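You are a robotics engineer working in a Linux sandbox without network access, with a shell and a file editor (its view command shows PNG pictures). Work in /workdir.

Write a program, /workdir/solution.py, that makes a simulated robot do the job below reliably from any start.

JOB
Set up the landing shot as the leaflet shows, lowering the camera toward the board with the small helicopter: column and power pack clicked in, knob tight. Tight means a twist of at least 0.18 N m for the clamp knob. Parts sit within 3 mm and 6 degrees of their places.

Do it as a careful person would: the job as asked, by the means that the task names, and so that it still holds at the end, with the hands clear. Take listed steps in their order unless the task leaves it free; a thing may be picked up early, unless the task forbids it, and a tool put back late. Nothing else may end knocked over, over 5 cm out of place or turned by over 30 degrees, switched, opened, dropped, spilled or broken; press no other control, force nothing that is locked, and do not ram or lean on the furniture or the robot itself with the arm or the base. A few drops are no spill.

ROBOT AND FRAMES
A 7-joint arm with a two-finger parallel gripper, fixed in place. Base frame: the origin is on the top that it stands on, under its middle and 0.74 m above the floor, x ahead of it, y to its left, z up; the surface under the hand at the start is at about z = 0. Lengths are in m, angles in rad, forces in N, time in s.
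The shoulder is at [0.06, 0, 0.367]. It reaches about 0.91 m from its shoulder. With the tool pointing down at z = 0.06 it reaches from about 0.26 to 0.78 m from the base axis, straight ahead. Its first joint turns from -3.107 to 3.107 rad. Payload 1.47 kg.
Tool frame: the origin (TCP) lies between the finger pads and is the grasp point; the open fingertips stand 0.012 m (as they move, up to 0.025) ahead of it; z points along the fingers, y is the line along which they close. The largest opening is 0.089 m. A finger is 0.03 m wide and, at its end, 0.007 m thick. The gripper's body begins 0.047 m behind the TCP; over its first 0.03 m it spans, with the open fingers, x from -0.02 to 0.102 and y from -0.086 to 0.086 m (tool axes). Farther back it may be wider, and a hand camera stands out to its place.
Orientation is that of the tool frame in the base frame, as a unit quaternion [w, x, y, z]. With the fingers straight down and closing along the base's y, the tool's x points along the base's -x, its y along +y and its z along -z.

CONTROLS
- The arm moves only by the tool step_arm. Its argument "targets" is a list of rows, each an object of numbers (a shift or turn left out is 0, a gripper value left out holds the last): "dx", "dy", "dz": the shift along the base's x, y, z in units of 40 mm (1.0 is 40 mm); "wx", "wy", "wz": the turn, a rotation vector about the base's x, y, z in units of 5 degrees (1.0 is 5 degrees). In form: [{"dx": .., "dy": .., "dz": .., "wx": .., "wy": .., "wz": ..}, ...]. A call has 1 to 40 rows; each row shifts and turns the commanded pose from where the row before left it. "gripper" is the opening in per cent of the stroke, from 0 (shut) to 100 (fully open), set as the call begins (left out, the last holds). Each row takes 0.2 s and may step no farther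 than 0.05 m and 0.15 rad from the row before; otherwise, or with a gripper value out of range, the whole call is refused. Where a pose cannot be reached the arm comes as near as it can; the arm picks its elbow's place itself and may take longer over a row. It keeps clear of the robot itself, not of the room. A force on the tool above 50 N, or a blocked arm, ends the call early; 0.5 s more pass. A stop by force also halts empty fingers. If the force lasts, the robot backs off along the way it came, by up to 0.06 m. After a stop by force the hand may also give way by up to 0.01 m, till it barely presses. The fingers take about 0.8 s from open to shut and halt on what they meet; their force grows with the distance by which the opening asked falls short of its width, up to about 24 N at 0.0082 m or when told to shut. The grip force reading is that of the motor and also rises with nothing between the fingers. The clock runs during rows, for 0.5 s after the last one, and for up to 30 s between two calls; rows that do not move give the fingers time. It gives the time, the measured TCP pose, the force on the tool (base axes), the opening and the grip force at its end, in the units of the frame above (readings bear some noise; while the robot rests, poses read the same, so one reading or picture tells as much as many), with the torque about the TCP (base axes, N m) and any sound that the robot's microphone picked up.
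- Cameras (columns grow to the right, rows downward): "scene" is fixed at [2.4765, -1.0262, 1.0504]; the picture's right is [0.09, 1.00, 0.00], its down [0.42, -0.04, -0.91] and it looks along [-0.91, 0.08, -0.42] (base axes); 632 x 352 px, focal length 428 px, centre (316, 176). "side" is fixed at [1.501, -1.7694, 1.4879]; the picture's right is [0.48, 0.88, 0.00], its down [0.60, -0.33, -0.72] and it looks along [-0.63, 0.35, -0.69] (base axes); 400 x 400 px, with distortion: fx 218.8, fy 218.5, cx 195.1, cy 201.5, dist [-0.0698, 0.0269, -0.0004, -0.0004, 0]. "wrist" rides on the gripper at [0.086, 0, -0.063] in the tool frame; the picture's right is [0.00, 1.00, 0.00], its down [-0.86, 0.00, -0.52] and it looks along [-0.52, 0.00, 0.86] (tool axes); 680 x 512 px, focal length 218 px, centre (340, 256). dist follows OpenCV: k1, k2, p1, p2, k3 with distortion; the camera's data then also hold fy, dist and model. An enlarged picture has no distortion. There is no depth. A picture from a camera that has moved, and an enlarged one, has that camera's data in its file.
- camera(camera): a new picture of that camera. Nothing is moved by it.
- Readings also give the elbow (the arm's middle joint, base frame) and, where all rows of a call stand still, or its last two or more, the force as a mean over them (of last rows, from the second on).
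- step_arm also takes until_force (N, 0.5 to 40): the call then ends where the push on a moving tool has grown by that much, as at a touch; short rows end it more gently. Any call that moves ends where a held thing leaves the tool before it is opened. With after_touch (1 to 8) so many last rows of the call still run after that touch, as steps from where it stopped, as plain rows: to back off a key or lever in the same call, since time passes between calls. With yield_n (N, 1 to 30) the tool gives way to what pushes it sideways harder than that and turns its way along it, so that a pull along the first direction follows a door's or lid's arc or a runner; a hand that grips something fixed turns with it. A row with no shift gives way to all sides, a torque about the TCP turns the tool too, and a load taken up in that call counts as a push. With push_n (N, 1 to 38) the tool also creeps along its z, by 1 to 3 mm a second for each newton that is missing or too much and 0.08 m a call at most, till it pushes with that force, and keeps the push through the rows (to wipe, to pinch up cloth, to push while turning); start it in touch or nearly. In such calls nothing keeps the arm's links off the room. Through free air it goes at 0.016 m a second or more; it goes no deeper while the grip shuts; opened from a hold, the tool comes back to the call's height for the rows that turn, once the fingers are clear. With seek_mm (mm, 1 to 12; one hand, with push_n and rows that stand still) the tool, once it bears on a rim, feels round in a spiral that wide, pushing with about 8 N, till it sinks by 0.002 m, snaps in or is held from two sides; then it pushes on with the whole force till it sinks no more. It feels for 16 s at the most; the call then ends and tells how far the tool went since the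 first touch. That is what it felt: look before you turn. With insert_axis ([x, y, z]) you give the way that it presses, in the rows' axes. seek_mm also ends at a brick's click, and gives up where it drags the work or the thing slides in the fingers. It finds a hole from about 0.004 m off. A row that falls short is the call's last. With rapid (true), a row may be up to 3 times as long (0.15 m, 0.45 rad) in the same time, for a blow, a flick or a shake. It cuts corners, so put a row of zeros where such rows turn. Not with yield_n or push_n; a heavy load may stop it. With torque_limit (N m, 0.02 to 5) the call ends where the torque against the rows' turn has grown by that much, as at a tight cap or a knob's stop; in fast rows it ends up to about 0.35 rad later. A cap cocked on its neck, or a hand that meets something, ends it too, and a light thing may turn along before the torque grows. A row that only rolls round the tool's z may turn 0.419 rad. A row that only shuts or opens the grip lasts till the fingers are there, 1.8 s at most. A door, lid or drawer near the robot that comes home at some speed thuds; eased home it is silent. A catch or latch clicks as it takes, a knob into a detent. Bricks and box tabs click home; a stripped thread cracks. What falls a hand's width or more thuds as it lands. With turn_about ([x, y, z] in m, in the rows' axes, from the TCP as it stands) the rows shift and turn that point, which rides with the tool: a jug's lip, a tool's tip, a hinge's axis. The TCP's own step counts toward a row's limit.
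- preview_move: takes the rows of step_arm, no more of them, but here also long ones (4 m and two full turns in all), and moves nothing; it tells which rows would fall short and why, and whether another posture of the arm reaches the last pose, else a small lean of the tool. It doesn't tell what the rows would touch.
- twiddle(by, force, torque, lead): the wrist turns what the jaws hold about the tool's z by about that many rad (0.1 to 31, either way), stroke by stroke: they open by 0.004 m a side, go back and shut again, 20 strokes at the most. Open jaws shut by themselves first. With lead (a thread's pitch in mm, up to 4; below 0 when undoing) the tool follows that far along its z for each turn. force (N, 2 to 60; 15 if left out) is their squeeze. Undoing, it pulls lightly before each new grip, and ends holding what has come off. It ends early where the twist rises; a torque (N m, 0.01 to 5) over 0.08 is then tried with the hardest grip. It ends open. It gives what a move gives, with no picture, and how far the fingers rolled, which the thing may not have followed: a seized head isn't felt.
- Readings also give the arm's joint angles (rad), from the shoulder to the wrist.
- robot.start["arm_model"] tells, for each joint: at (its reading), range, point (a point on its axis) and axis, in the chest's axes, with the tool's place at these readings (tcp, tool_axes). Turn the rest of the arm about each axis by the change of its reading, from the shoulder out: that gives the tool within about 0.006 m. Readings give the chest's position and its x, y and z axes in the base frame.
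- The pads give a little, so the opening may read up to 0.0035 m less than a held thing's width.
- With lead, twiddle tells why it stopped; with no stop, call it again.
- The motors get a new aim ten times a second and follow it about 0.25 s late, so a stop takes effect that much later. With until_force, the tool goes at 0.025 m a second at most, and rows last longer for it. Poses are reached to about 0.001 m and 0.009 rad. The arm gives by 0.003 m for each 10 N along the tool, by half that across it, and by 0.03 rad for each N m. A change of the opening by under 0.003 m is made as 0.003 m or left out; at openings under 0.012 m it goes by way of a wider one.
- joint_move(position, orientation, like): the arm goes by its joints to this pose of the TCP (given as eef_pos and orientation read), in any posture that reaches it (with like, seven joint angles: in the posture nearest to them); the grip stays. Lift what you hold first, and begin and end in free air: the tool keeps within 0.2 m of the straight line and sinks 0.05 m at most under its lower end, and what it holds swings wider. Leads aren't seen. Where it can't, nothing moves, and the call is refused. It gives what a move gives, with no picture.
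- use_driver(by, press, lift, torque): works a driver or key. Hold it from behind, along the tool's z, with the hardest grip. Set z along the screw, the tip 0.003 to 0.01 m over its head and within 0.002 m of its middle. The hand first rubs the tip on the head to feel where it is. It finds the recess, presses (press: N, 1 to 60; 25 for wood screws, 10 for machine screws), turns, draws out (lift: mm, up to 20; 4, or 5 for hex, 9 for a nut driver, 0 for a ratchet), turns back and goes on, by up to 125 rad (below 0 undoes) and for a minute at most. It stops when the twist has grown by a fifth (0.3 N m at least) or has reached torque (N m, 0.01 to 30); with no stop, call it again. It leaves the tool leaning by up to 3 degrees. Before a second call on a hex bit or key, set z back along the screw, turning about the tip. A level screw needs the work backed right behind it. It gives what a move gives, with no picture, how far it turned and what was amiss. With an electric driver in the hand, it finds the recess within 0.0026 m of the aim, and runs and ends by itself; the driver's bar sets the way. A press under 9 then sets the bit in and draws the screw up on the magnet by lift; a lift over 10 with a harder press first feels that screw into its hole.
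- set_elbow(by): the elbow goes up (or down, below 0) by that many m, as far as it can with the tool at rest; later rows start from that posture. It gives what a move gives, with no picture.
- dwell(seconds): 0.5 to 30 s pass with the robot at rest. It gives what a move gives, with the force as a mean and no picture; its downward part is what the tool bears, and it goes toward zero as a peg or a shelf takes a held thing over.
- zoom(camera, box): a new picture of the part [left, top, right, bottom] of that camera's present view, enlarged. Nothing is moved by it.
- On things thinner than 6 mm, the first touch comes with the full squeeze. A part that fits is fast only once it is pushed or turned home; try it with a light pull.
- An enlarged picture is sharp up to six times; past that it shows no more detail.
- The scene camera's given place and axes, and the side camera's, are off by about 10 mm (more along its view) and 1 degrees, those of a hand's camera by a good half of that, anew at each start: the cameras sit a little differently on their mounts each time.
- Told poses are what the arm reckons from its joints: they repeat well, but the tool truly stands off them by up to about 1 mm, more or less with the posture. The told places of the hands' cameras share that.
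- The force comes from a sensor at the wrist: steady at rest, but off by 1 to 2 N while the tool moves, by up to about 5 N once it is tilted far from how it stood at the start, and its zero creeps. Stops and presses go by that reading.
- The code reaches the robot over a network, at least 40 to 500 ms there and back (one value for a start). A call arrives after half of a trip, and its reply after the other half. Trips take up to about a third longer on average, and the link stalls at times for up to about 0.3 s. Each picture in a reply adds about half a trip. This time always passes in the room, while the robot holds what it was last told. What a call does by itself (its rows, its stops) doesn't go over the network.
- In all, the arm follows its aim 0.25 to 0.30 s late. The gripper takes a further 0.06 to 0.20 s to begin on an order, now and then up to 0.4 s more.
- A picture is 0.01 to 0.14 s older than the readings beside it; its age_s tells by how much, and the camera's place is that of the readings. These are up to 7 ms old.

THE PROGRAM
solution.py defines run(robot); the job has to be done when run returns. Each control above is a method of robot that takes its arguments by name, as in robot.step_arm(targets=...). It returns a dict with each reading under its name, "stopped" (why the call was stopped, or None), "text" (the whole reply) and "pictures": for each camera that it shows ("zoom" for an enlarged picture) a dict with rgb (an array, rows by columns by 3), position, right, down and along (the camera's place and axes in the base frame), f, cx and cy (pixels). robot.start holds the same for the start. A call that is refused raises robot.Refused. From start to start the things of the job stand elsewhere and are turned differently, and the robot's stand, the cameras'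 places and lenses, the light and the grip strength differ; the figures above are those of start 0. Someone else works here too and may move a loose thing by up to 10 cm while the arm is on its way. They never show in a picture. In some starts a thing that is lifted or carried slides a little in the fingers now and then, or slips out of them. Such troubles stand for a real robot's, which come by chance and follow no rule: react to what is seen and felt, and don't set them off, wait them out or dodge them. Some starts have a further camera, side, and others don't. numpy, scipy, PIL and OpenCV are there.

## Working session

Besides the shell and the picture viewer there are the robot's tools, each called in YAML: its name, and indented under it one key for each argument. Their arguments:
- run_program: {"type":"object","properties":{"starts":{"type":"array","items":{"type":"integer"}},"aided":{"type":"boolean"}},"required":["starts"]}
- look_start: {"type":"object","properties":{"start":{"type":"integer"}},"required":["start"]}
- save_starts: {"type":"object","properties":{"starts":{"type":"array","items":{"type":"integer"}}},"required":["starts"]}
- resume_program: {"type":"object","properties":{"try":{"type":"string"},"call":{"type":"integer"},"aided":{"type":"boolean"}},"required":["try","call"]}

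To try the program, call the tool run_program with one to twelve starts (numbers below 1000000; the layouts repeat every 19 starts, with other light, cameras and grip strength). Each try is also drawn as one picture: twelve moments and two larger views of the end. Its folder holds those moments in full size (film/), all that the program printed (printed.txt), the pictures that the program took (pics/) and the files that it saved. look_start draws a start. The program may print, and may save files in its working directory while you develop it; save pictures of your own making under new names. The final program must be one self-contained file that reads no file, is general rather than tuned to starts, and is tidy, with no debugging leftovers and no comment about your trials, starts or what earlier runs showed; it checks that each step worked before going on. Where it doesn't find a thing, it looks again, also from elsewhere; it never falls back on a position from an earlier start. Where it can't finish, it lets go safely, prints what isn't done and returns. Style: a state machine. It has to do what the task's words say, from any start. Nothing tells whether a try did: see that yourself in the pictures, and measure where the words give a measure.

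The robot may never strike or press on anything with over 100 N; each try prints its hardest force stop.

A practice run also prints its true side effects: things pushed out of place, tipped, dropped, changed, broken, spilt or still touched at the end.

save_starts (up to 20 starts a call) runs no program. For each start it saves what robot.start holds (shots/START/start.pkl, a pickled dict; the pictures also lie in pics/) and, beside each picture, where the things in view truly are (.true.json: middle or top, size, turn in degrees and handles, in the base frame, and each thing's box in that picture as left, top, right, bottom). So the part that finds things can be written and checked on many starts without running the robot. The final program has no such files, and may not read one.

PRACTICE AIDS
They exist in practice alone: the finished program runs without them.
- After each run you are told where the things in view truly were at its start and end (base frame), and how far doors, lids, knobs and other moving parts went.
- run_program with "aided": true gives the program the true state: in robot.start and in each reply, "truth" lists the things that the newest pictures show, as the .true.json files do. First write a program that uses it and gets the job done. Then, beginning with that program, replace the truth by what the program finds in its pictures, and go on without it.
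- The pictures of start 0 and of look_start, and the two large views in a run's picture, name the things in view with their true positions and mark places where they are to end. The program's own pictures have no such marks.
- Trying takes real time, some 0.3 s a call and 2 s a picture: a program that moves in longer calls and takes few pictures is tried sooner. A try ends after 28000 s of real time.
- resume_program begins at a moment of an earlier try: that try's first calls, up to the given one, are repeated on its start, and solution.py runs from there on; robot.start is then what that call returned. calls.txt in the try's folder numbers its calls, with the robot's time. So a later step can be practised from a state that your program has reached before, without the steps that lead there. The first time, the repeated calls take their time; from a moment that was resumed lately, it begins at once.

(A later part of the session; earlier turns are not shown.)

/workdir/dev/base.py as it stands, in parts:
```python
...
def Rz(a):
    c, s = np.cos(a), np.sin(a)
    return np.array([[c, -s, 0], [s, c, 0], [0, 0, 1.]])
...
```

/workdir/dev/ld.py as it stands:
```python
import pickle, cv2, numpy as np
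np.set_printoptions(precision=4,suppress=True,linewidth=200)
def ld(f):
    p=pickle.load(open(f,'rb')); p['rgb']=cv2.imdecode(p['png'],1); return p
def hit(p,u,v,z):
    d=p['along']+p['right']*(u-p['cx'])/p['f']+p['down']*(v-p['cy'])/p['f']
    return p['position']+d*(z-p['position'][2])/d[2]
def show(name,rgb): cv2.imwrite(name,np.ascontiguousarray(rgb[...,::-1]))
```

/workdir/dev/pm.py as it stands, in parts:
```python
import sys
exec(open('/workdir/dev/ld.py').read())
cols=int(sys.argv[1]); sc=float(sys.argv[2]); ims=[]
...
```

View /workdir/pics/m.png

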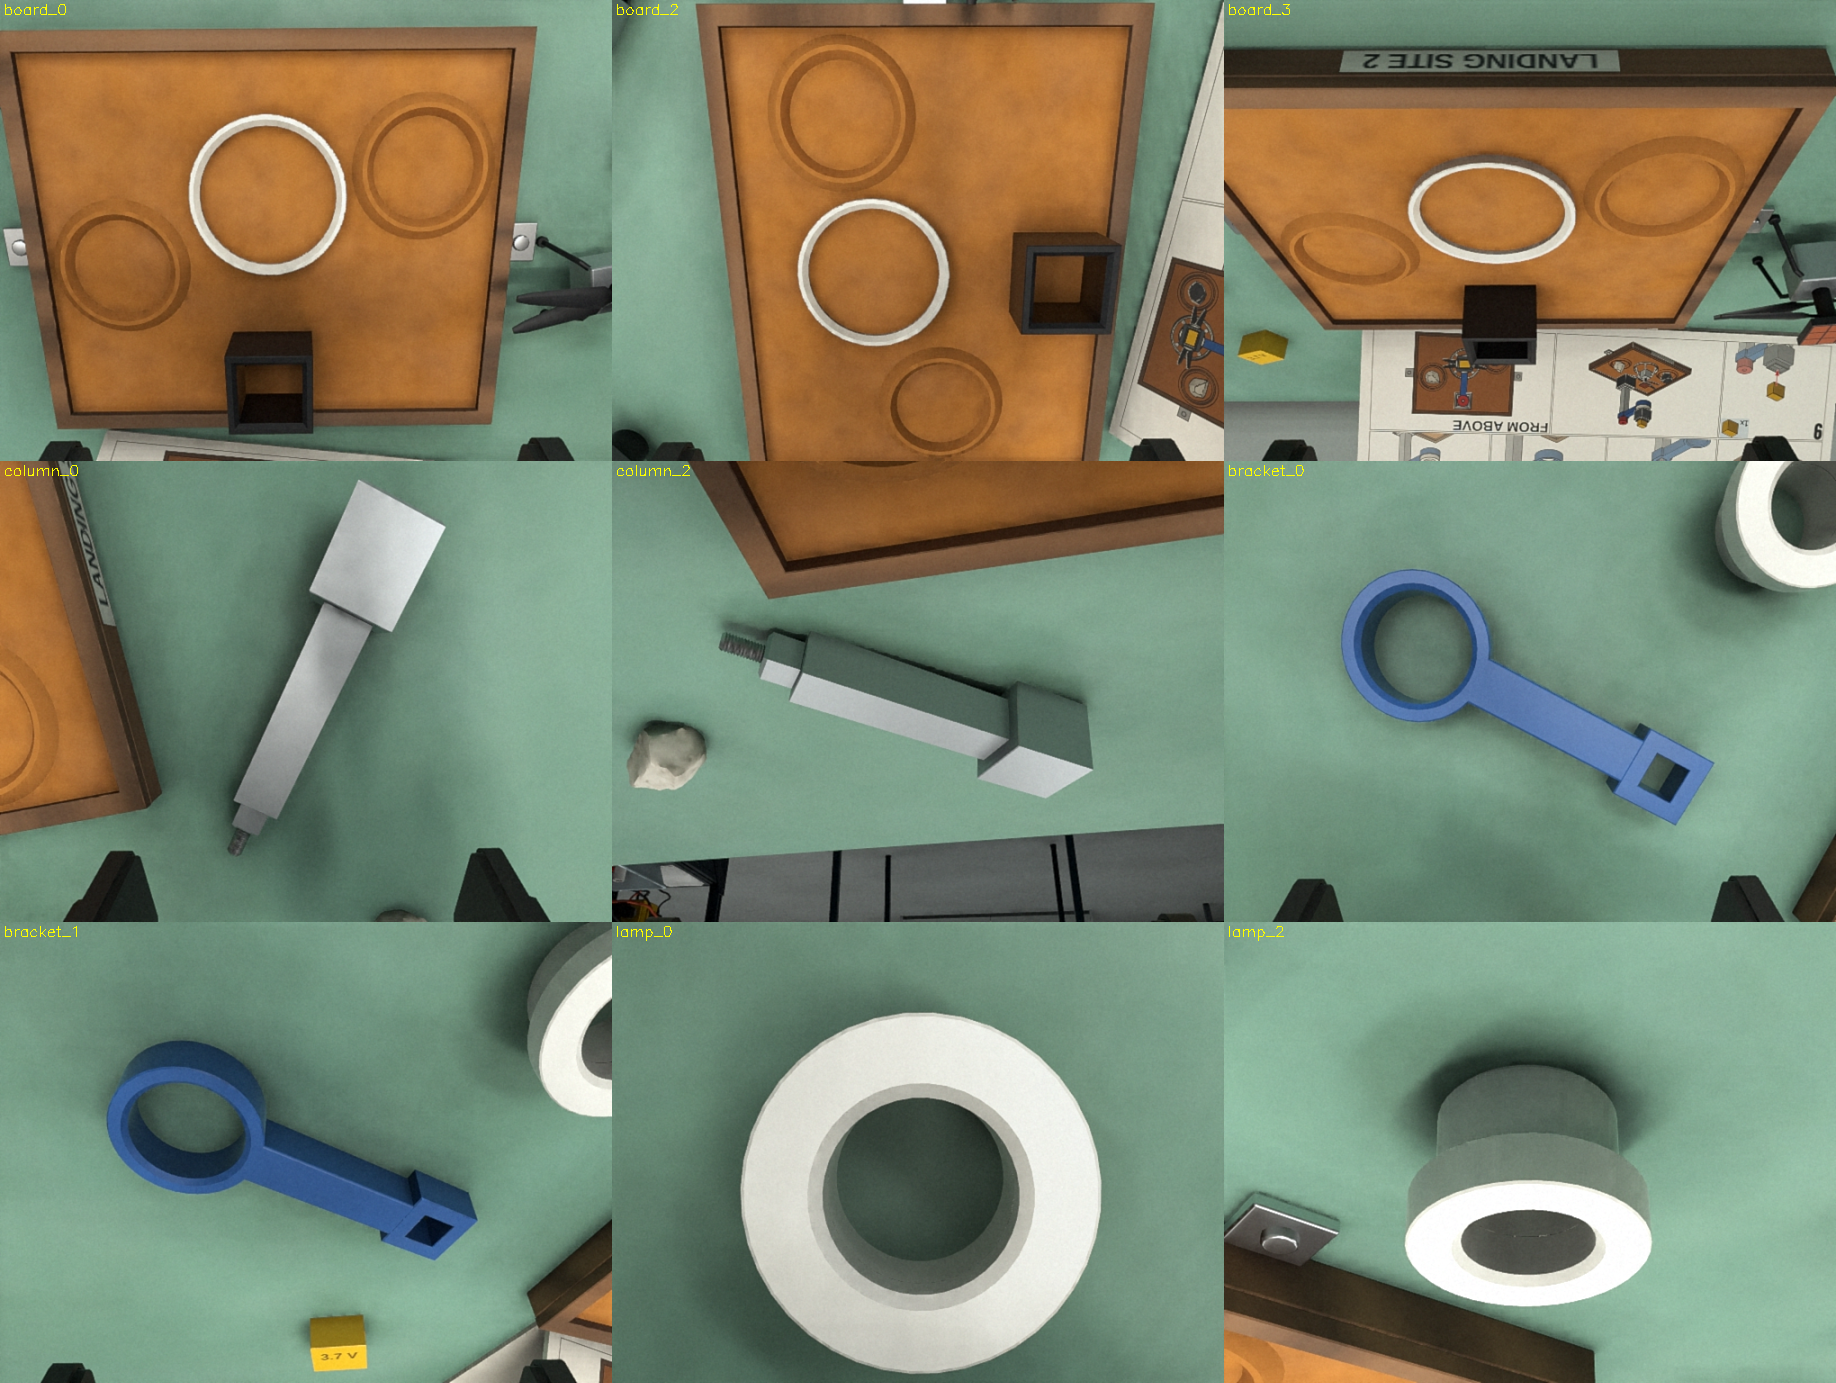

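```bash
cd /workdir; cat > dev/vis.py <<'EOF'

# -------------------------------------------------------------------- shapes
def square(sx, sy, z, x=0., y=0.):
    return np.array([[x + a * sx / 2, y + b * sy / 2, z] for a, b in ((1, 1), (-1, 1), (-1, -1), (1, -1))])


def circle(r, z, x=0., y=0., n=32):
    a = np.arange(n) * 2 * np.pi / n
    return np.column_stack([x + r * np.cos(a), y + r * np.sin(a), np.full(n, z)])


def loft(rings, hollow=False, drawn=True):
    """A closed surface through rings listed from the outside's foot upward; hollow joins the last to the first."""
    n, m = len(rings[0]), len(rings)
    faces = []
    for k in range(m if hollow else m - 1):
        a, b = k * n, (k + 1) % m * n
        faces += [[a + i, a + (i + 1) % n, b + (i + 1) % n, b + i] for i in range(n)]
    if not hollow:
        faces += [list(range(n))[::-1], list(range((m - 1) * n, m * n))]
    return np.vstack(rings), faces, drawn


def block(sx, sy, z0, z1, x=0., y=0., drawn=True):
    return loft([square(sx, sy, z0, x, y), square(sx, sy, z1, x, y)], drawn=drawn)


def rod(a, b, r, n=8, drawn=True):
    a, b = np.array(a), np.array(b)
    ring = circle(r, 0, n=n) @ Rot.align_vectors([b - a], [[0, 0, 1]])[0].as_matrix().T
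    return loft([a + ring, b + ring], drawn=drawn)


class Shape:
    """A mesh with sample points along the edges that can show in a picture."""

    def __init__(self, *solids, spacing=0.003, crease=0.5):
        vertices, triangles, edges, first = [], [], {}, 0
        for v, faces, drawn in solids:
            for face in faces:
                c = v[face] - v[face].mean(0)
                normal = np.cross(c, np.roll(c, -1, 0)).sum(0)
                normal /= np.linalg.norm(normal) + 1e-15
                f = [first + i for i in face]
                triangles += [[f[0], f[i], f[i + 1]] for i in range(1, len(f) - 1)]
                for a, b in zip(f, f[1:] + f[:1]) if drawn else ():
                    edges.setdefault((min(a, b), max(a, b)), []).append(normal)
            vertices.append(v)
            first += len(v)
        self.v, self.triangles = np.vstack(vertices), np.array(triangles)
        rows = []
        for (a, b), normals in edges.items():
            if normals[0] @ normals[-1] < 0.99999:
                n = max(1, round(np.linalg.norm(self.v[a] - self.v[b]) / spacing))
                rows += [[a, b, (i + 0.5) / n, *normals[0], *normals[-1]] for i in range(n)]
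        rows = np.array(rows).reshape(-1, 9)
        self.a, self.b, self.t = rows[:, 0].astype(int), rows[:, 1].astype(int), rows[:, 2:3]
        self.n1, self.n2 = rows[:, 3:6], rows[:, 6:9]
        self.sharp = (self.n1 * self.n2).sum(1) < np.cos(crease)
        self.along = self.v[self.b] - self.v[self.a]
        self.points = self.v[self.a] + self.t * self.along
        self.along /= np.linalg.norm(self.along, axis=1, keepdims=True)


# -------------------------------------------------------------------- frames
def frame(R=None, p=(0, 0, 0)):
    T = np.eye(4)
    T[:3, 3] = p
    if R is not None:
        T[:3, :3] = R
    return T


def turn(*w):
    return Rot.from_rotvec(w).as_matrix()


def flat(x, y, yaw, z=0.):
    return frame(turn(0, 0, yaw), (x, y, z))


def twist(x):
    return frame(turn(*x[3:6]), x[:3])


def inv(T):
    return frame(T[:3, :3].T, -T[:3, :3].T @ T[:3, 3])


def apply(T, points):
    return np.asarray(points) @ T[:3, :3].T + T[:3, 3]


# -------------------------------------------------------------------- vision
class View:
    """One picture of the hand camera; `told` is its nominal pose and `mount` the error of its mounting."""

    def __init__(self, picture, mount):
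        self.rgb, self.f, self.c = picture['rgb'], picture['f'], np.array([picture['cx'], picture['cy']]) - 0.5
        u, _, vt = np.linalg.svd(np.column_stack([picture[k] for k in ('right', 'down', 'along')]))
        self.told, self.mount = frame(u @ vt, picture['position']), mount
        self.size = np.array(self.rgb.shape[1::-1])
        self.smooth = cv2.GaussianBlur(np.log(self.rgb.astype(np.float32) + 25), (0, 0), 0.9)

    @property
    def pose(self):
        return self.told @ self.mount

    def pixels(self, local):
        return self.f * local[..., :2] / np.maximum(local[..., 2:], 1e-3) + self.c

    def project(self, points):
        return self.pixels(apply(inv(self.pose), points))

    def on_level(self, uv, z):
        """Where the rays through these pixels meet the level z."""
        uv = np.atleast_2d(uv)
        rays = np.column_stack([(uv - self.c) / self.f, np.ones(len(uv))]) @ self.pose[:3, :3].T
        return self.pose[:3, 3] + rays * ((z - self.pose[2, 3]) / np.minimum(rays[:, 2], -1e-6))[:, None]

    def hidden(self, points, bodies, slack=0.0008):
        """Which points lie behind a face of one of the (shape, pose) bodies."""
        to_camera = inv(self.pose)
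        local = apply(to_camera, points)
        out = np.zeros(len(points), bool)
        if not len(points):
            return out
        rays = local / np.linalg.norm(local, axis=1, keepdims=True)
        seen = self.pixels(local)
        for shape, T in bodies:
            tri = apply(to_camera @ T, shape.v)[shape.triangles]
            uv = self.pixels(tri)
            normal = np.cross(tri[:, 1] - tri[:, 0], tri[:, 2] - tri[:, 0])
            depth = (normal * tri[:, 0]).sum(1)
            use = (depth < 0) & (uv.max(1) > seen.min(0)).all(1) & (uv.min(1) < seen.max(0)).all(1)
            if use.any():
                tri, normal, depth = tri[use], normal[use], depth[use]
                inside = np.ones((len(points), len(tri)), bool)
                for k in range(3):
                    inside &= rays @ np.cross(tri[:, k], tri[:, k - 1]).T >= 0
                i, j = np.nonzero(inside)
                reach = depth[j] / np.minimum((rays[i] * normal[j]).sum(1), -1e-15)
                out[i[reach < np.linalg.norm(local[i], axis=1) - slack]] = True
        return out

    def visible_edges(self, shape, T, others=()):
        """Indices of the edge samples that show as outline or crease."""
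        eye = apply(inv(T), self.pose[:3, 3]) - shape.points
        eye /= np.linalg.norm(eye, axis=1, keepdims=True)
        f1, f2 = (shape.n1 * eye).sum(1) > 0, (shape.n2 * eye).sum(1) > 0
        local = apply(inv(self.pose) @ T, shape.points)
        uv = self.pixels(local)
        use = ((f1 != f2) | (shape.sharp & f1)) & (local[:, 2] > 0.02) & (uv > 3).all(1) & (uv < self.size - 4).all(1)
        use &= np.abs((shape.along * eye).sum(1)) < 0.97
        idx = np.nonzero(use)[0]
        return idx[~self.hidden(apply(T, shape.points[idx]), [(shape, T), *others])]

    def edge_profiles(self, shape, T, idx, reach):
        """Pixel, normal and the colour gradient across each sample, from -reach to reach pixels."""
        uv = self.project(apply(T, shape.points[idx]))
        tangent = self.project(apply(T, shape.points[idx] + 1e-4 * shape.along[idx])) - uv
        tangent /= np.linalg.norm(tangent, axis=1, keepdims=True) + 1e-12
        normal = tangent[:, ::-1] * [1, -1]
        steps = np.arange(-reach - 1, reach + 2)
        colour = 0
        for side in (-2, 0, 2):
            grid = ((uv + side * tangent)[:, None] + steps[:, None] * normal[:, None]).astype(np.float32)
            colour = colour + cv2.remap(self.smooth, grid, None, cv2.INTER_LINEAR, borderMode=cv2.BORDER_REPLICATE)
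        change = (colour[:, 2:] - colour[:, :-2]) / 6
        grey = change.mean(2, keepdims=True)
        return uv, normal, np.sqrt(grey[..., 0] ** 2 + 3 * ((change - grey) ** 2).mean(2))

    def edge_matches(self, shape, T, idx, reach):
        """For each sample its normal, and the three strongest edges across it: their places and weights."""
        uv, normal, g = self.edge_profiles(shape, T, idx, reach)
        left, mid, right = g[:, :-2], g[:, 1:-1], g[:, 2:]
        peak = np.where((mid >= left) & (mid > right), mid, 0)
        fine = np.arange(1 - reach, reach) + 0.5 * (left - right) / np.minimum(left - 2 * mid + right, -1e-9)
        best = np.argsort(-peak, 1)[:, :3]
        strength = np.take_along_axis(peak, best, 1)
        offset = np.where(strength > 0, np.take_along_axis(fine, best, 1), 1e3)
        return normal, (uv * normal).sum(1, keepdims=True) + offset, strength ** 2 / (strength ** 2 + 0.025 ** 2)
EOF
cat > dev/devfit.py <<'EOF'
exec(open('/workdir/dev/base.py').read());exec(open('/workdir/dev/ld.py').read());exec(open('/workdir/dev/vis.py').read())
def draw(view, bodies, others=(), sc=1):
    im=cv2.resize(view.rgb,None,fx=sc,fy=sc,interpolation=cv2.INTER_CUBIC)
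    for shape,T in bodies:
        idx=view.visible_edges(shape,T,[b for b in list(bodies)+list(others) if b[0] is not shape])
        for u,v in (view.project(apply(T,shape.points[idx]))+.5)*sc-.5:
            cv2.circle(im,(int(u*16),int(v*16)),int(16*.8),(255,0,255),-1,cv2.LINE_AA,4)
    return im
def grid(ims,cols,name='/workdir/pics/m.png',sc=1):
    ims=[cv2.resize(i,None,fx=sc,fy=sc,interpolation=cv2.INTER_AREA) for i in ims]
    while len(ims)%cols: ims.append(ims[0]*0)
    show(name,np.vstack([np.hstack(ims[i:i+cols]) for i in range(0,len(ims),cols)]))
def gfit(model, par, free, views, reaches, verbose=True, prior={}):
    """model(par)-> (shape, [T per view], [mount per view], fscale); par dict"""
    par=dict(par)
    for reach in reaches:
        shape,Ts,Ms,fs=model(par); M=[]
        for v,T,m in zip(views,Ts,Ms):
            if not hasattr(v,'f0'): v.f0=v.f
            v.mount=m; v.f=v.f0*fs; idx=v.visible_edges(shape,T); M.append((idx,*v.edge_matches(shape,T,idx,reach)))
        def res(par):
            s,Ts,Ms,fs=model(par); pts=s.v[shape.a]+shape.t*(s.v[shape.b]-s.v[shape.a]); out=[]
            for v,T,m,(idx,n,c,w) in zip(views,Ts,Ms,M):
                v.mount=m; v.f=v.f0*fs; out.append((v.project(apply(T,pts[idx]))*n).sum(1))
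            return np.concatenate(out)
        C=np.vstack([m[2] for m in M]); W=np.vstack([m[3] for m in M])
        r0=res(par); J=np.column_stack([(res({**par,k:par[k]+1e-5})-r0)/1e-5 for k in free])
        x=np.zeros(len(free))
        for sg in np.geomspace(reach/2,max(.7,reach/6),8):
            d=C-(r0+J@x)[:,None]; ww=W*np.exp(-.5*(d/sg)**2); ww=ww/(ww.sum(1,keepdims=True)+.1)*W
            w=ww.sum(1); e=(ww*d).sum(1)
            P=np.array([1/prior.get(k,0.02)**2 for k in free])
            H=J.T@(J*w[:,None])+np.diag(P); x+=np.linalg.solve(H,J.T@e-P*x)
        for k,d_ in zip(free,x): par[k]+=d_
        if verbose: print(reach,'n',len(w),'w %.2f'%w.mean(),'rms %.2f'%np.sqrt((ww*d*d).sum()/w.sum()))
    res(par)
    sd=np.sqrt(np.diag(np.linalg.inv(H)))
    if verbose: print('  '.join(f'{k}={par[k]*1000:.2f}±{s*1000:.2f}' for k,s in zip(free,sd)))
    return par
def mount_of(p,k=''): return twist([p[k+c] for c in ('mx','my','mz','ma','mb','mc')])
M0={k:0. for k in ('mx','my','mz','ma','mb','mc')}
EOF
cat > dev/f1.py <<'EOF'
exec(open('dev/devfit.py').read())
import glob
def board(p):
    L,W,H,fw,F=p['L'],p['W'],p['H'],p['fw'],p['F']
    S=[loft([square(L,W,0),square(L,W,H),square(L-2*fw,W-2*fw,H),square(L-2*fw,W-2*fw,F)])]
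    sy=p['sy']
    S.append(loft([square(p['so'],p['so'],F,0,sy),square(p['so'],p['so'],p['sh'],0,sy),square(p['sc'],p['sc'],p['sh'],0,sy),square(p['si'],p['si'],p['sh']-p['sd'],0,sy),square(p['si'],p['si'],F,0,sy)],hollow=True))
    S.append(loft([circle(p['ro'],F,0,p['ry']),circle(p['ro'],p['rh'],0,p['ry']),circle(p['rt'],p['rh'],0,p['ry']),circle(p['ri'],F,0,p['ry'])],hollow=True))
    for x,y in ((p['bx'],p['by']),(p['wx'],p['wy'])):
        S.append(loft([circle(p['c0'],F,x,y),circle(p['c1'],p['ch'],x,y),circle(p['c2'],p['ch'],x,y),circle(p['c3'],F,x,y)],hollow=True))
    return Shape(*S,spacing=.006)
dims=dict(L=.28,W=.228,H=.024,fw=.01,F=.018,sy=.074,so=.048,sh=.058,sc=.042,si=.037,sd=.003,ro=.042,rh=.022,rt=.039,ri=.036,ry=-.03,bx=-.087,by=-.045,wx=.087,wy=.01,c0=.04,c1=.034,c2=.031,c3=.027,ch=.022)
if __name__=='__main__':
  for run in ('009_start1','008_start4'):
    pics=[ld(f) for f in sorted(glob.glob(f'runs/{run}/board_*.pkl'))]
    views=[View(p,np.eye(4)) for p in pics]
    for v in views:
        h=cv2.cvtColor(v.rgb,cv2.COLOR_RGB2HSV); m=((h[...,0]>8)&(h[...,0]<22)&(h[...,1]>140)&(h[...,2]>90)).astype(np.uint8)
        n,l,st,_=cv2.connectedComponentsWithStats(m); k=1+st[1:,4].argmax(); uv=np.argwhere(l==k)[:,::-1]
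        print(cv2.minAreaRect(v.on_level(uv,.018)[:,:2].astype(np.float32)))
EOF
python3 dev/f1.py
```

```text
((0.3000495433807373, 0.42894887924194336), (0.20716449618339539, 0.25590649247169495), 0.26577046513557434)
((0.29634520411491394, 0.4497912526130676), (0.20693302154541016, 0.22896341979503632), 0.10841876268386841)
((0.29337313771247864, 0.4268321990966797), (0.20713602006435394, 0.2549699544906616), 0.24597059190273285)
((0.30674415826797485, 0.42847245931625366), (0.2097284197807312, 0.26406750082969666), 0.5533648729324341)
((0.3002827763557434, 0.43619462847709656), (0.210343599319458, 0.2591812014579773), 0.14719830453395844)
((0.47384291887283325, 0.2970840036869049), (0.2460981160402298, 0.20415259897708893), 0.23727276921272278)
((0.46835169196128845, 0.30029383301734924), (0.2529337406158447, 0.19782638549804688), 0.04862143099308014)
((0.4640258848667145, 0.2944560647010803), (0.24389104545116425, 0.2042982578277588), 0.14060348272323608)
((0.46767640113830566, 0.29950061440467834), (0.25453418493270874, 0.20177105069160461), 0.22982358932495117)
((0.4754510223865509, 0.2965843975543976), (0.24523048102855682, 0.20511078834533691), 0.045400869101285934)
((0.4695289134979248, 0.29819226264953613), (0.25400876998901367, 0.20534653961658478), 0.197135329246521)
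((0.46754956245422363, 0.29541024565696716), (0.25361496210098267, 0.20531690120697021), 0.1752718687057495)
```

```bash
cd /workdir; cat > dev/f2.py <<'EOF'
__name__='x'
exec(open('dev/f1.py').read())
runs={'A':('009_start1',(0.299,0.43,-np.pi/2)),'B':('008_start4',(0.469,0.298,0))}
par=dict(dims,fs=0.,z=0.); views=[]; keys=[]
for k,(run,b) in runs.items():
    for f in sorted(glob.glob(f'runs/{run}/board_*.pkl')): views.append(View(ld(f),np.eye(4))); keys.append(k)
    par.update({k+'x':b[0],k+'y':b[1],k+'a':b[2]}); par.update({k+c:0. for c in M0})
def model(p): return board(p),[flat(p[k+'x'],p[k+'y'],p[k+'a'],p['z']) for k in keys],[mount_of(p,k) for k in keys],1+p['fs']
pose=[k+c for k in runs for c in ['x','y','a',*M0]]
par=gfit(model,par,pose,views,[30,20,12])
par=gfit(model,par,pose+list(dims),views,[10,8,6,4,4],prior={k:.002 for k in dims})
par=gfit(model,par,pose+list(dims)+['fs'],views,[4,4],prior={k:.002 for k in dims})
pickle.dump(par,open('dev/boardpar.pkl','wb'))
s,Ts,_,_=model(par)
grid([draw(views[i],[(s,Ts[i])]) for i in (0,3,5,8)],2)
EOF
time python3 dev/f2.py
```

```text
30 n 9695 w 0.81 rms 4.16
20 n 9852 w 0.80 rms 2.82
12 n 9860 w 0.76 rms 1.86
Ax=294.99±0.02  Ay=430.59±0.02  Aa=-1568.16±0.66  Amx=-0.77±0.15  Amy=-1.63±0.09  Amz=-5.95±0.03  Ama=6.24±0.27  Amb=5.96±0.52  Amc=5.97±0.53  Bx=469.51±0.02  By=295.28±0.01  Ba=2.56±0.76  Bmx=-1.32±0.12  Bmy=-4.07±0.08  Bmz=-9.77±0.03  Bma=-11.75±0.23  Bmb=-0.34±0.42  Bmc=0.26±0.65
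10 n 9864 w 0.81 rms 1.11
8 n 9815 w 0.80 rms 0.75
6 n 9704 w 0.79 rms 0.60
4 n 9681 w 0.77 rms 0.51
4 n 9669 w 0.77 rms 0.50
Ax=294.94±0.02  Ay=430.56±0.03  Aa=-1567.25±0.67  Amx=-1.20±0.15  Amy=-2.35±0.11  Amz=-9.04±0.38  Ama=3.30±0.28  Amb=7.78±0.52  Amc=4.23±0.53  Bx=469.49±0.02  By=294.86±0.03  Ba=1.96±0.76  Bmx=-1.11±0.12  Bmy=-3.11±0.09  Bmz=-12.77±0.40  Bma=-9.69±0.23  Bmb=-1.12±0.42  Bmc=0.58±0.65  L=281.56±0.35  W=231.24±0.29  H=22.97±0.04  fw=9.96±0.02  F=18.63±0.04  sy=75.44±0.10  so=48.44±0.07  sh=58.27±0.08  sc=41.41±0.09  si=36.60±0.08  sd=2.33±0.10  ro=44.55±0.06  rh=21.91±0.08  rt=38.46±0.06  ri=39.57±0.09  ry=-30.26±0.05  bx=-87.52±0.11  by=-45.27±0.06  wx=87.45±0.11  wy=10.05±0.03  c0=40.32±0.06  c1=32.19±0.05  c2=32.19±0.05  c3=28.19±0.04  ch=23.47±0.06
4 n 9664 w 0.77 rms 0.50
4 n 9659 w 0.77 rms 0.50
Ax=294.95±0.02  Ay=430.52±0.03  Aa=-1567.16±0.67  Amx=-1.21±0.15  Amy=-2.23±0.12  Amz=-9.02±0.38  Ama=3.41±0.28  Amb=7.81±0.52  Amc=4.17±0.53  Bx=469.50±0.02  By=294.82±0.03  Ba=1.93±0.76  Bmx=-1.12±0.12  Bmy=-3.01±0.10  Bmz=-12.76±0.40  Bma=-9.66±0.23  Bmb=-1.12±0.42  Bmc=0.61±0.65  L=282.08±0.38  W=231.66±0.32  H=23.03±0.05  fw=9.98±0.02  F=18.67±0.05  sy=75.59±0.11  so=48.54±0.08  sh=58.35±0.09  sc=41.48±0.09  si=36.66±0.08  sd=2.34±0.10  ro=44.64±0.07  rh=21.92±0.08  rt=38.54±0.06  ri=39.68±0.09  ry=-30.32±0.05  bx=-87.68±0.12  by=-45.36±0.07  wx=87.61±0.12  wy=10.06±0.03  c0=40.39±0.06  c1=32.25±0.05  c2=32.25±0.05  c3=28.24±0.05  ch=23.51±0.06  fs=-2.16±0.65
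real	0m11.161s
user	0m12.966s
sys	0m0.194s
```

View /workdir/pics/m.png

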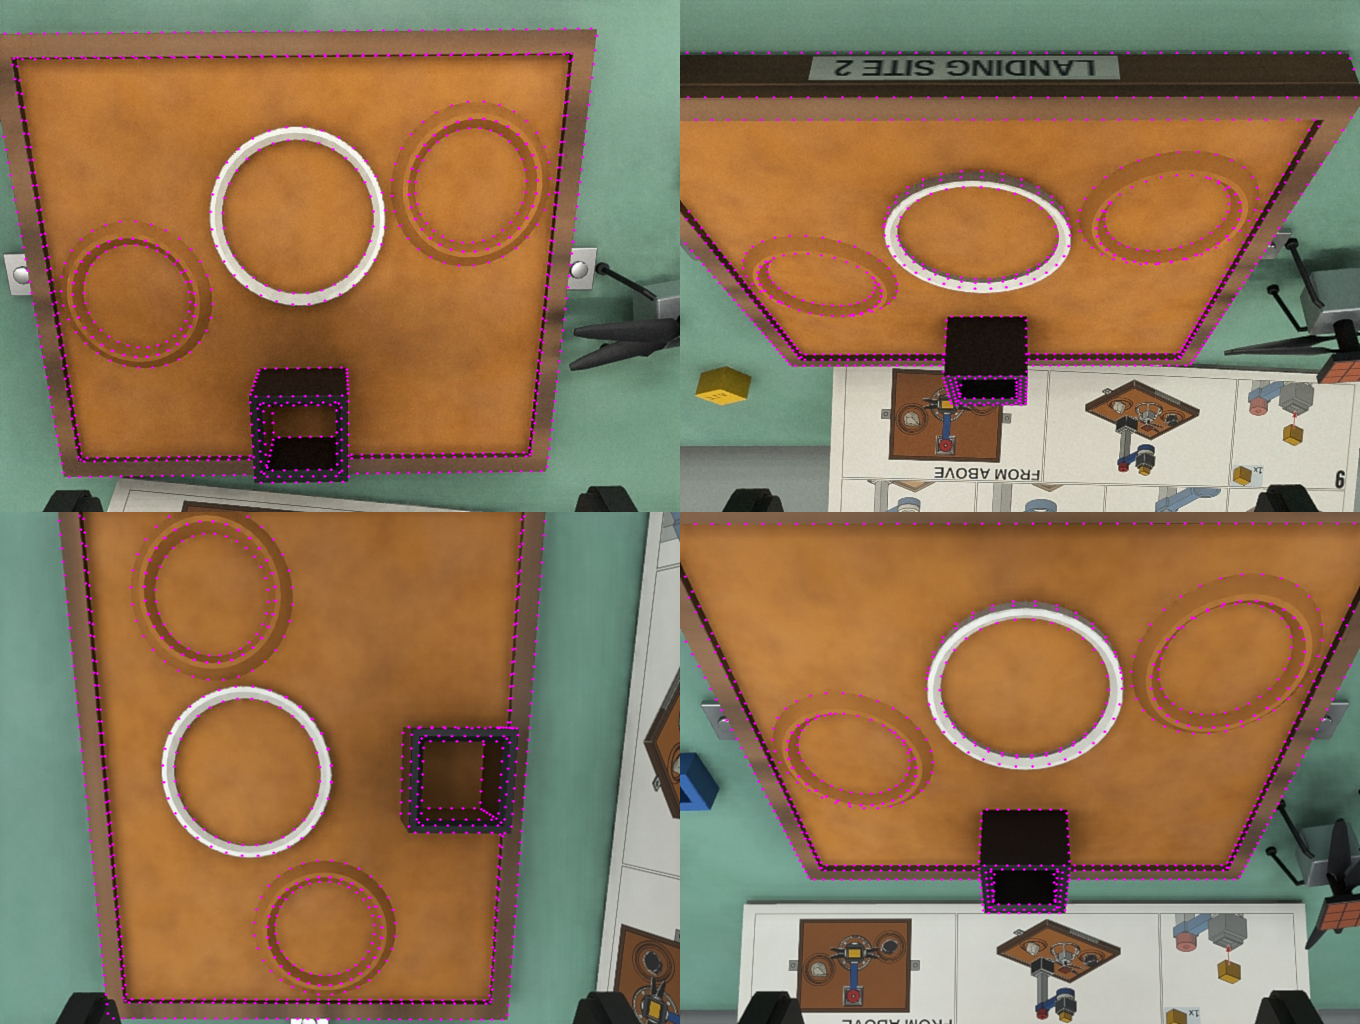

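```bash
cd /workdir; cat > dev/f3.py <<'EOF'
__name__='x'
exec(open('dev/f1.py').read())
runs={'A':('009_start1',(0.299,0.43,-np.pi/2)),'B':('008_start4',(0.469,0.298,0))}
par=pickle.load(open('dev/boardpar.pkl','rb')); views=[]; keys=[]
for k,(run,b) in runs.items():
    for f in sorted(glob.glob(f'runs/{run}/board_*.pkl')): views.append(View(ld(f),np.eye(4))); keys.append(k)
def model(p): return board(p),[flat(p[k+'x'],p[k+'y'],p[k+'a'],p['z']) for k in keys],[mount_of(p,k) for k in keys],1+p['fs']
pose=[k+c for k in runs for c in ['x','y','a',*M0]]
par.update(L=.28,W=.23,fs=0,rt=.041,ri=.038,ro=.0435,rh=.023,c1=.034,c2=.032)
fr=[d for d in dims if d not in 'LW']
par=gfit(model,par,pose,views,[8,6])
par=gfit(model,par,pose+fr,views,[4,4,3,3],prior={k:.002 for k in dims})
pickle.dump(par,open('dev/boardpar2.pkl','wb'))
par=gfit(model,par,pose+fr+['z','fs'],views,[3,3],prior={k:.002 for k in dims})
EOF
python3 dev/f3.py
cat > dev/f4.py <<'EOF'
__name__='x'
exec(open('dev/f1.py').read())
import sys
BP=pickle.load(open('dev/boardpar2.pkl','rb'))
runs={'A':'009_start1','B':'008_start4'}
def rsq(s,c,z):
    return np.array([[a*(s/2-e*c),b*(s/2-(1-e)*c),z] for a,b,e in ((1,1,0),(1,1,1),(-1,1,1),(-1,1,0),(-1,-1,0),(-1,-1,1),(1,-1,1),(1,-1,0))])
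def knob(p): return Shape(loft([circle(p['r'],0),circle(p['r'],p['h']),circle(p['ri'],p['h']),circle(p['ri'],0)],hollow=True),spacing=.002)
def lamp(p): return Shape(loft([circle(p['r0'],0),circle(p['r0'],p['h0']),circle(p['r1'],p['h0']),circle(p['r1'],p['h']),circle(p['rc'],p['h']),circle(p['ri'],p['h']-p['d']),circle(p['ri'],0)],hollow=True),spacing=.002)
def camera(p): return Shape(loft([circle(p['r'],0),circle(p['r'],p['h0'])]),loft([rsq(p['s']-.003,.001,p['h0']),rsq(p['s'],.0015,p['h0']+.0015),rsq(p['s'],.0015,p['h1']-.0015),rsq(p['s']-.003,.001,p['h1'])]),
    loft([square(p['ox'],p['oy'],p['h1']),square(p['ox'],p['oy'],p['h']),square(p['cx'],p['cy'],p['h']),square(p['ix'],p['iy'],p['h']-p['d']),square(p['ix'],p['iy'],p['h1'])],hollow=True),spacing=.002,crease=.6)
def pack(p): return Shape(block(p['sx'],p['sy'],0,p['h']),spacing=.002)
def bracket(p):
    y0=p['d']/2
    return Shape(loft([circle(p['r'],0,0,-p['d']),circle(p['r'],p['h'],0,-p['d']),circle(p['rc'],p['h'],0,-p['d']),circle(p['ri'],p['h']-p['dd'],0,-p['d']),circle(p['ri'],0,0,-p['d'])],hollow=True),
      block(p['w'],p['d']-.038,p['z0'],p['z1'],0,-(p['d']-.038)/2-.014),
      loft([square(p['s'],p['s'],0),square(p['s'],p['s'],p['h2']),square(p['si'],p['si'],p['h2']),square(p['si'],p['si'],0)],hollow=True),spacing=.002)
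def column(p): return Shape(block(p['s0'],p['s0'],0,p['h0']),block(p['s1'],p['s1'],p['h0'],p['h1']),block(p['s2'],p['s2'],p['h1'],p['h2']),loft([circle(p['r'],p['h2'],n=12),circle(p['r'],p['h'],n=12)]),spacing=.002,crease=.7)
def blade(p,a,z):
    o=np.array([[.062,.002],[.022,.007],[.006,.003],[-.006,.003],[-.022,.007],[-.062,.002]]); o=np.vstack([o,o[::-1]*[1,-1]])
    o[[0,5,6,11],0]=np.sign(o[[0,5,6,11],0])*p['bl']; o[[1,4,7,10],1]=np.sign(o[[1,4,7,10],1])*p['bw']
    out=[]
    for s in (1,-1):
        pts=np.array([[p['bl'],p['bt']],[p['bm'],p['bw']],[.006,.003],[.006,-.003],[p['bm'],-p['bw']],[p['bl'],-p['bt']]])*s
        out.append(loft([np.column_stack([pts,np.full(6,zz)])@Rz(a).T for zz in (z-.0005,z+.0005)]))
    return out
def heli(p):
    S=[block(p['bx'],p['by'],p['b0'],p['b1']),loft([circle(p['mr'],p['b1'],n=12),circle(p['mr'],p['p0'],n=12)]),block(p['px'],p['py'],p['p0'],p['h'])]
    for a in (1,-1):
        for b in (1,-1):
            f=p['f']; S.append(loft([circle(p['fr'],0,a*f,b*f,n=12),circle(p['fr'],p['fh'],a*f,b*f,n=12)]))
            S.append(rod([a*f,b*f,p['fh']],[a*p['k'],b*p['k'],p['kz']],p['lr']))
    return Shape(*S,*blade(p,p['a1'],p['z1']),*blade(p,p['a2'],p['z2']),spacing=.002,crease=.9)
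P={'knob':(knob,'clamp knob',dict(r=.016,h=.018,ri=.0045)),
 'lamp':(lamp,'ring lamp',dict(r0=.02,h0=.022,r1=.026,h=.034,rc=.0165,ri=.0145,d=.002)),
 'camera':(camera,'descent camera',dict(r=.0135,h0=.028,s=.044,h1=.066,h=.075,ox=.041,oy=.031,cx=.036,cy=.026,ix=.031,iy=.021,d=.002)),
 'pack':(pack,'power pack',dict(sx=.03,sy=.026,h=.02)),
 'bracket':(bracket,'camera bracket',dict(d=.105,r=.027,h=.018,rc=.023,ri=.0205,dd=.002,w=.018,z0=0.002,z1=.018,s=.028,h2=.018,si=.0145)),
 'column':(column,'column',dict(s0=.036,h0=.042,s1=.022,h1=.14,s2=.014,h2=.156,r=.004,h=.172)),
 'helicopter':(heli,'small helicopter',dict(bx=.026,by=.026,b0=.012,b1=.036,mr=.004,p0=.065,px=.032,py=.03,h=.069,f=.024,fr=.0035,fh=.003,k=.016,kz=.033,lr=.0014,a1=.17,z1=.047,a2=-.17,z2=.056,bl=.062,bt=.002,bm=.022,bw=.007))}
ims=[]
for name in sys.argv[1:]:
    fn,tn,d=P[name]; par=dict(d); views=[]; keys=[]
    for k,run in runs.items():
        for f in sorted(glob.glob(f'runs/{run}/{name}_*.pkl')):
            if k=='B' and name=='column': continue
            p=ld(f); views.append(View(p,np.eye(4))); keys.append(k)
            t=[t for t in p['truth'] if t['name']==tn][0]; c=np.array(t['centre']); a=np.radians(t['yaw'])
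            if name=='bracket': c=c+Rz(a)@[0,.059,0]
            if name=='column': c=c+Rz(a)@[0,.086,0]; print(t)
            par.update({k+'x':c[0],k+'y':c[1],k+'a':a})
    par.update({f'{i}{c}':0. for i in range(len(views)) for c in 'uvw'}); par['tilt']=np.radians(94); par['z']=.02
    def pose(p,k,i):
        T=flat(p[k+'x']+p[f'{i}u'],p[k+'y']+p[f'{i}v'],p[k+'a'],p[f'{i}w'])
        if name=='column': T=T@frame(turn(p['tilt'],0,0),(0,0,p['z']))
        return T
    model=lambda p:(fn(p),[pose(p,k,i) for i,k in enumerate(keys)],[mount_of(BP,k) for k in keys],1)
    ps=[k+c for k in set(keys) for c in 'xya']+(['tilt','z'] if name=='column' else []); vs=[f'{i}{c}' for i in range(len(views)) for c in 'uvw']
    print('==',name,{k:round(par[k]*1000,1) for k in ps})
    pr={**{k:.002 for k in d},**{k:.00003 for k in vs}}
    par=gfit(model,par,ps,views,[16,10],verbose=False)
    par=gfit(model,par,ps+list(d)+vs,views,[16,12,8,6,5,4],prior=pr,verbose=False)
    print({k:float(round(par[k]*1000,2)) for k in ps+list(d)}, np.round([par[k]*1000 for k in vs],1))
    s,Ts,_,_=model(par)
    ims+=[draw(views[i],[(s,Ts[i])]) for i in (0,len(views)-1 if name!='column' else 2)]
grid(ims,4,sc=.7)
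EOF
python3 dev/f4.py knob lamp camera bracket column helicopter
```

```text
8 n 9914 w 0.76 rms 1.05
6 n 9900 w 0.73 rms 0.88
Ax=294.86±0.02  Ay=430.68±0.02  Aa=-1567.15±0.66  Amx=-1.28±0.15  Amy=-2.49±0.09  Amz=-7.61±0.03  Ama=3.50±0.27  Amb=8.01±0.52  Amc=4.14±0.53  Bx=469.51±0.02  By=294.87±0.01  Ba=2.19±0.76  Bmx=-1.12±0.12  Bmy=-3.38±0.08  Bmz=-11.32±0.03  Bma=-9.77±0.22  Bmb=-1.08±0.42  Bmc=0.31±0.65
4 n 9900 w 0.75 rms 0.49
4 n 9887 w 0.75 rms 0.49
3 n 9886 w 0.75 rms 0.49
3 n 9886 w 0.75 rms 0.49
Ax=294.91±0.02  Ay=430.67±0.02  Aa=-1567.17±0.67  Amx=-1.23±0.15  Amy=-2.58±0.10  Amz=-7.39±0.06  Ama=3.30±0.28  Amb=7.93±0.52  Amc=4.08±0.54  Bx=469.49±0.02  By=294.97±0.02  Ba=1.84±0.76  Bmx=-1.12±0.12  Bmy=-3.33±0.08  Bmz=-11.02±0.06  Bma=-9.66±0.23  Bmb=-1.11±0.42  Bmc=0.67±0.65  H=22.96±0.04  fw=9.91±0.02  F=18.69±0.04  sy=75.03±0.03  so=48.19±0.04  sh=58.05±0.07  sc=41.20±0.07  si=36.39±0.06  sd=2.29±0.10  ro=44.20±0.03  rh=24.29±0.07  rt=41.50±0.04  ri=38.62±0.03  ry=-30.06±0.03  bx=-87.03±0.03  by=-45.03±0.03  wx=86.98±0.03  wy=9.99±0.03  c0=40.10±0.03  c1=34.65±0.03  c2=32.01±0.02  c3=28.03±0.03  ch=23.48±0.06
3 n 9886 w 0.75 rms 0.49
3 n 9889 w 0.75 rms 0.49
Ax=294.90±0.02  Ay=430.66±0.02  Aa=-1567.57±0.67  Amx=-1.10±0.15  Amy=-2.59±0.10  Amz=-7.10±0.17  Ama=3.28±0.29  Amb=7.45±0.52  Amc=4.52±0.54  Bx=469.49±0.02  By=294.96±0.02  Ba=1.88±0.76  Bmx=-1.11±0.12  Bmy=-3.32±0.08  Bmz=-10.72±0.17  Bma=-9.64±0.23  Bmb=-1.12±0.42  Bmc=0.66±0.66  H=23.81±0.11  fw=9.91±0.02  F=19.53±0.11  sy=75.04±0.03  so=48.19±0.04  sh=58.87±0.12  sc=41.20±0.07  si=36.39±0.06  sd=2.29±0.10  ro=44.20±0.03  rh=25.11±0.12  rt=41.50±0.04  ri=38.62±0.03  ry=-30.07±0.03  bx=-87.04±0.03  by=-45.02±0.03  wx=86.98±0.03  wy=9.98±0.03  c0=40.10±0.03  c1=34.65±0.03  c2=32.01±0.02  c3=28.03±0.03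  ch=24.31±0.12  z=-0.82±0.11  fs=-1.12±0.60
== knob {'Bx': np.float64(650.0), 'By': np.float64(138.0), 'Ba': np.float64(-1675.5)}
{'Bx': 650.26, 'By': 138.72, 'Ba': -1651.12, 'r': 16.17, 'h': 17.17, 'ri': 4.3} [-0.4  0.2 -0.3  0.3  0.1  0.   0.  -0.4  0.6  0.1  0.1  0.2]
== lamp {'Ax': np.float64(271.0), 'Ay': np.float64(205.0), 'Aa': np.float64(-1780.2), 'Bx': np.float64(722.0), 'By': np.float64(232.0), 'Ba': np.float64(1012.3)}
{'Ax': 271.0, 'Ay': 205.95, 'Aa': -1801.36, 'Bx': 721.26, 'By': 232.21, 'Ba': 1015.2, 'r0': 19.39, 'h0': 22.28, 'r1': 26.16, 'h': 33.49, 'rc': 16.47, 'ri': 14.38, 'd': 1.64} [ 0.4 -0.4 -0.   0.3  0.1  0.3  0.1  0.2  0.1 -0.2 -0.3  0.3 -0.7  0.4  0.3 -0.  -0.2 -0.1  0.   0.2  0.2]
== camera {'Ax': np.float64(89.0), 'Ay': np.float64(302.0), 'Aa': np.float64(-890.1), 'Bx': np.float64(659.0), 'By': np.float64(70.0), 'Ba': np.float64(-3089.2)}
{'Ax': 88.9, 'Ay': 303.26, 'Aa': -889.99, 'Bx': 658.35, 'By': 69.85, 'Ba': -3083.0, 'r': 13.79, 'h0': 31.98, 's': 43.52, 'h1': 66.12, 'h': 74.53, 'ox': 38.75, 'oy': 28.73, 'cx': 38.37, 'cy': 28.25, 'ix': 30.64, 'iy': 20.59, 'd': 1.1} [ 0.3  0.3 -0.   0.2 -0.1 -0.1  0.   0.   0.  -0.4 -0.2  0.5 -0.1 -0.  -0.   0.1  0.   0.1 -0.2 -0.2 -0.1  0.3 -0.2  0.1 -0.1  0.3 -0. ]
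== bracket {'Ax': np.float64(371.2), 'Ay': np.float64(203.7), 'Aa': np.float64(-104.7), 'Bx': np.float64(664.0), 'By': np.float64(332.9), 'Ba': np.float64(1605.7)}
{'Ax': 372.34, 'Ay': 204.39, 'Aa': -106.32, 'Bx': 663.88, 'By': 333.34, 'Ba': 1608.81, 'd': 105.46, 'r': 27.11, 'h': 17.09, 'rc': 20.18, 'ri': 20.53, 'dd': 1.33, 'w': 17.65, 'z0': 0.07, 'z1': 17.24, 's': 28.72, 'h2': 17.19, 'si': 14.62} [ 0.1 -0.1  0.1  0.  -0.3  0.1 -0.1  0.5  0.4  0.  -0.  -0.  -0.   0.  -0. ]
{'name': 'column', 'centre': [0.098, 0.536, 0.015], 'size': [0.036, 0.036, 0.172], 'yaw': 54.0, 'tilt': 94, 'foot_top_z': [-0.009, 0.039]}
{'name': 'column', 'centre': [0.098, 0.536, 0.015], 'size': [0.036, 0.036, 0.172], 'yaw': 54.0, 'tilt': 94, 'foot_top_z': [-0.009, 0.039]}
{'name': 'column', 'centre': [0.098, 0.536, 0.015], 'size': [0.036, 0.036, 0.172], 'yaw': 54.0, 'tilt': 94, 'foot_top_z': [-0.009, 0.039]}
{'name': 'column', 'centre': [0.098, 0.536, 0.015], 'size': [0.036, 0.036, 0.172], 'yaw': 54.0, 'tilt': 94, 'foot_top_z': [-0.009, 0.039]}
{'name': 'column', 'centre': [0.098, 0.536, 0.015], 'size': [0.036, 0.036, 0.172], 'yaw': 54.0, 'tilt': 94, 'foot_top_z': [-0.009, 0.039]}
== column {'Ax': np.float64(28.4), 'Ay': np.float64(586.5), 'Aa': np.float64(942.5), 'tilt': np.float64(1640.6), 'z': 20.0}
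{'Ax': 18.33, 'Ay': 587.84, 'Aa': 1006.49, 'tilt': 1629.01, 'z': 17.7, 's0': 41.21, 'h0': 39.18, 's1': 24.09, 'h1': 137.53, 's2': 11.25, 'h2': 161.08, 'r': -0.02, 'h': 174.3} [ 0. -0.  0.  0.  0.  0.  0.  0. -0.  0.  0.  0. -0. -0. -0.]
== helicopter {'Bx': np.float64(287.0), 'By': np.float64(378.0), 'Ba': np.float64(-1343.9)}
{'Bx': 286.24, 'By': 378.13, 'Ba': -1341.15, 'bx': 27.19, 'by': 27.68, 'b0': 14.36, 'b1': 39.03, 'mr': 4.76, 'p0': 63.97, 'px': 29.34, 'py': 29.52, 'h': 68.73, 'f': 24.13, 'fr': 3.4, 'fh': 3.34, 'k': 16.96, 'kz': 34.43, 'lr': 1.48, 'a1': 176.6, 'z1': 47.94, 'a2': -173.05, 'z2': 56.84, 'bl': 62.75, 'bt': 2.38, 'bm': 20.43, 'bw': 6.62} [-0.1 -0.3  0.   0.1 -0.   0.1 -0.   0.1  0.1 -0.   0.2  0.1]
```

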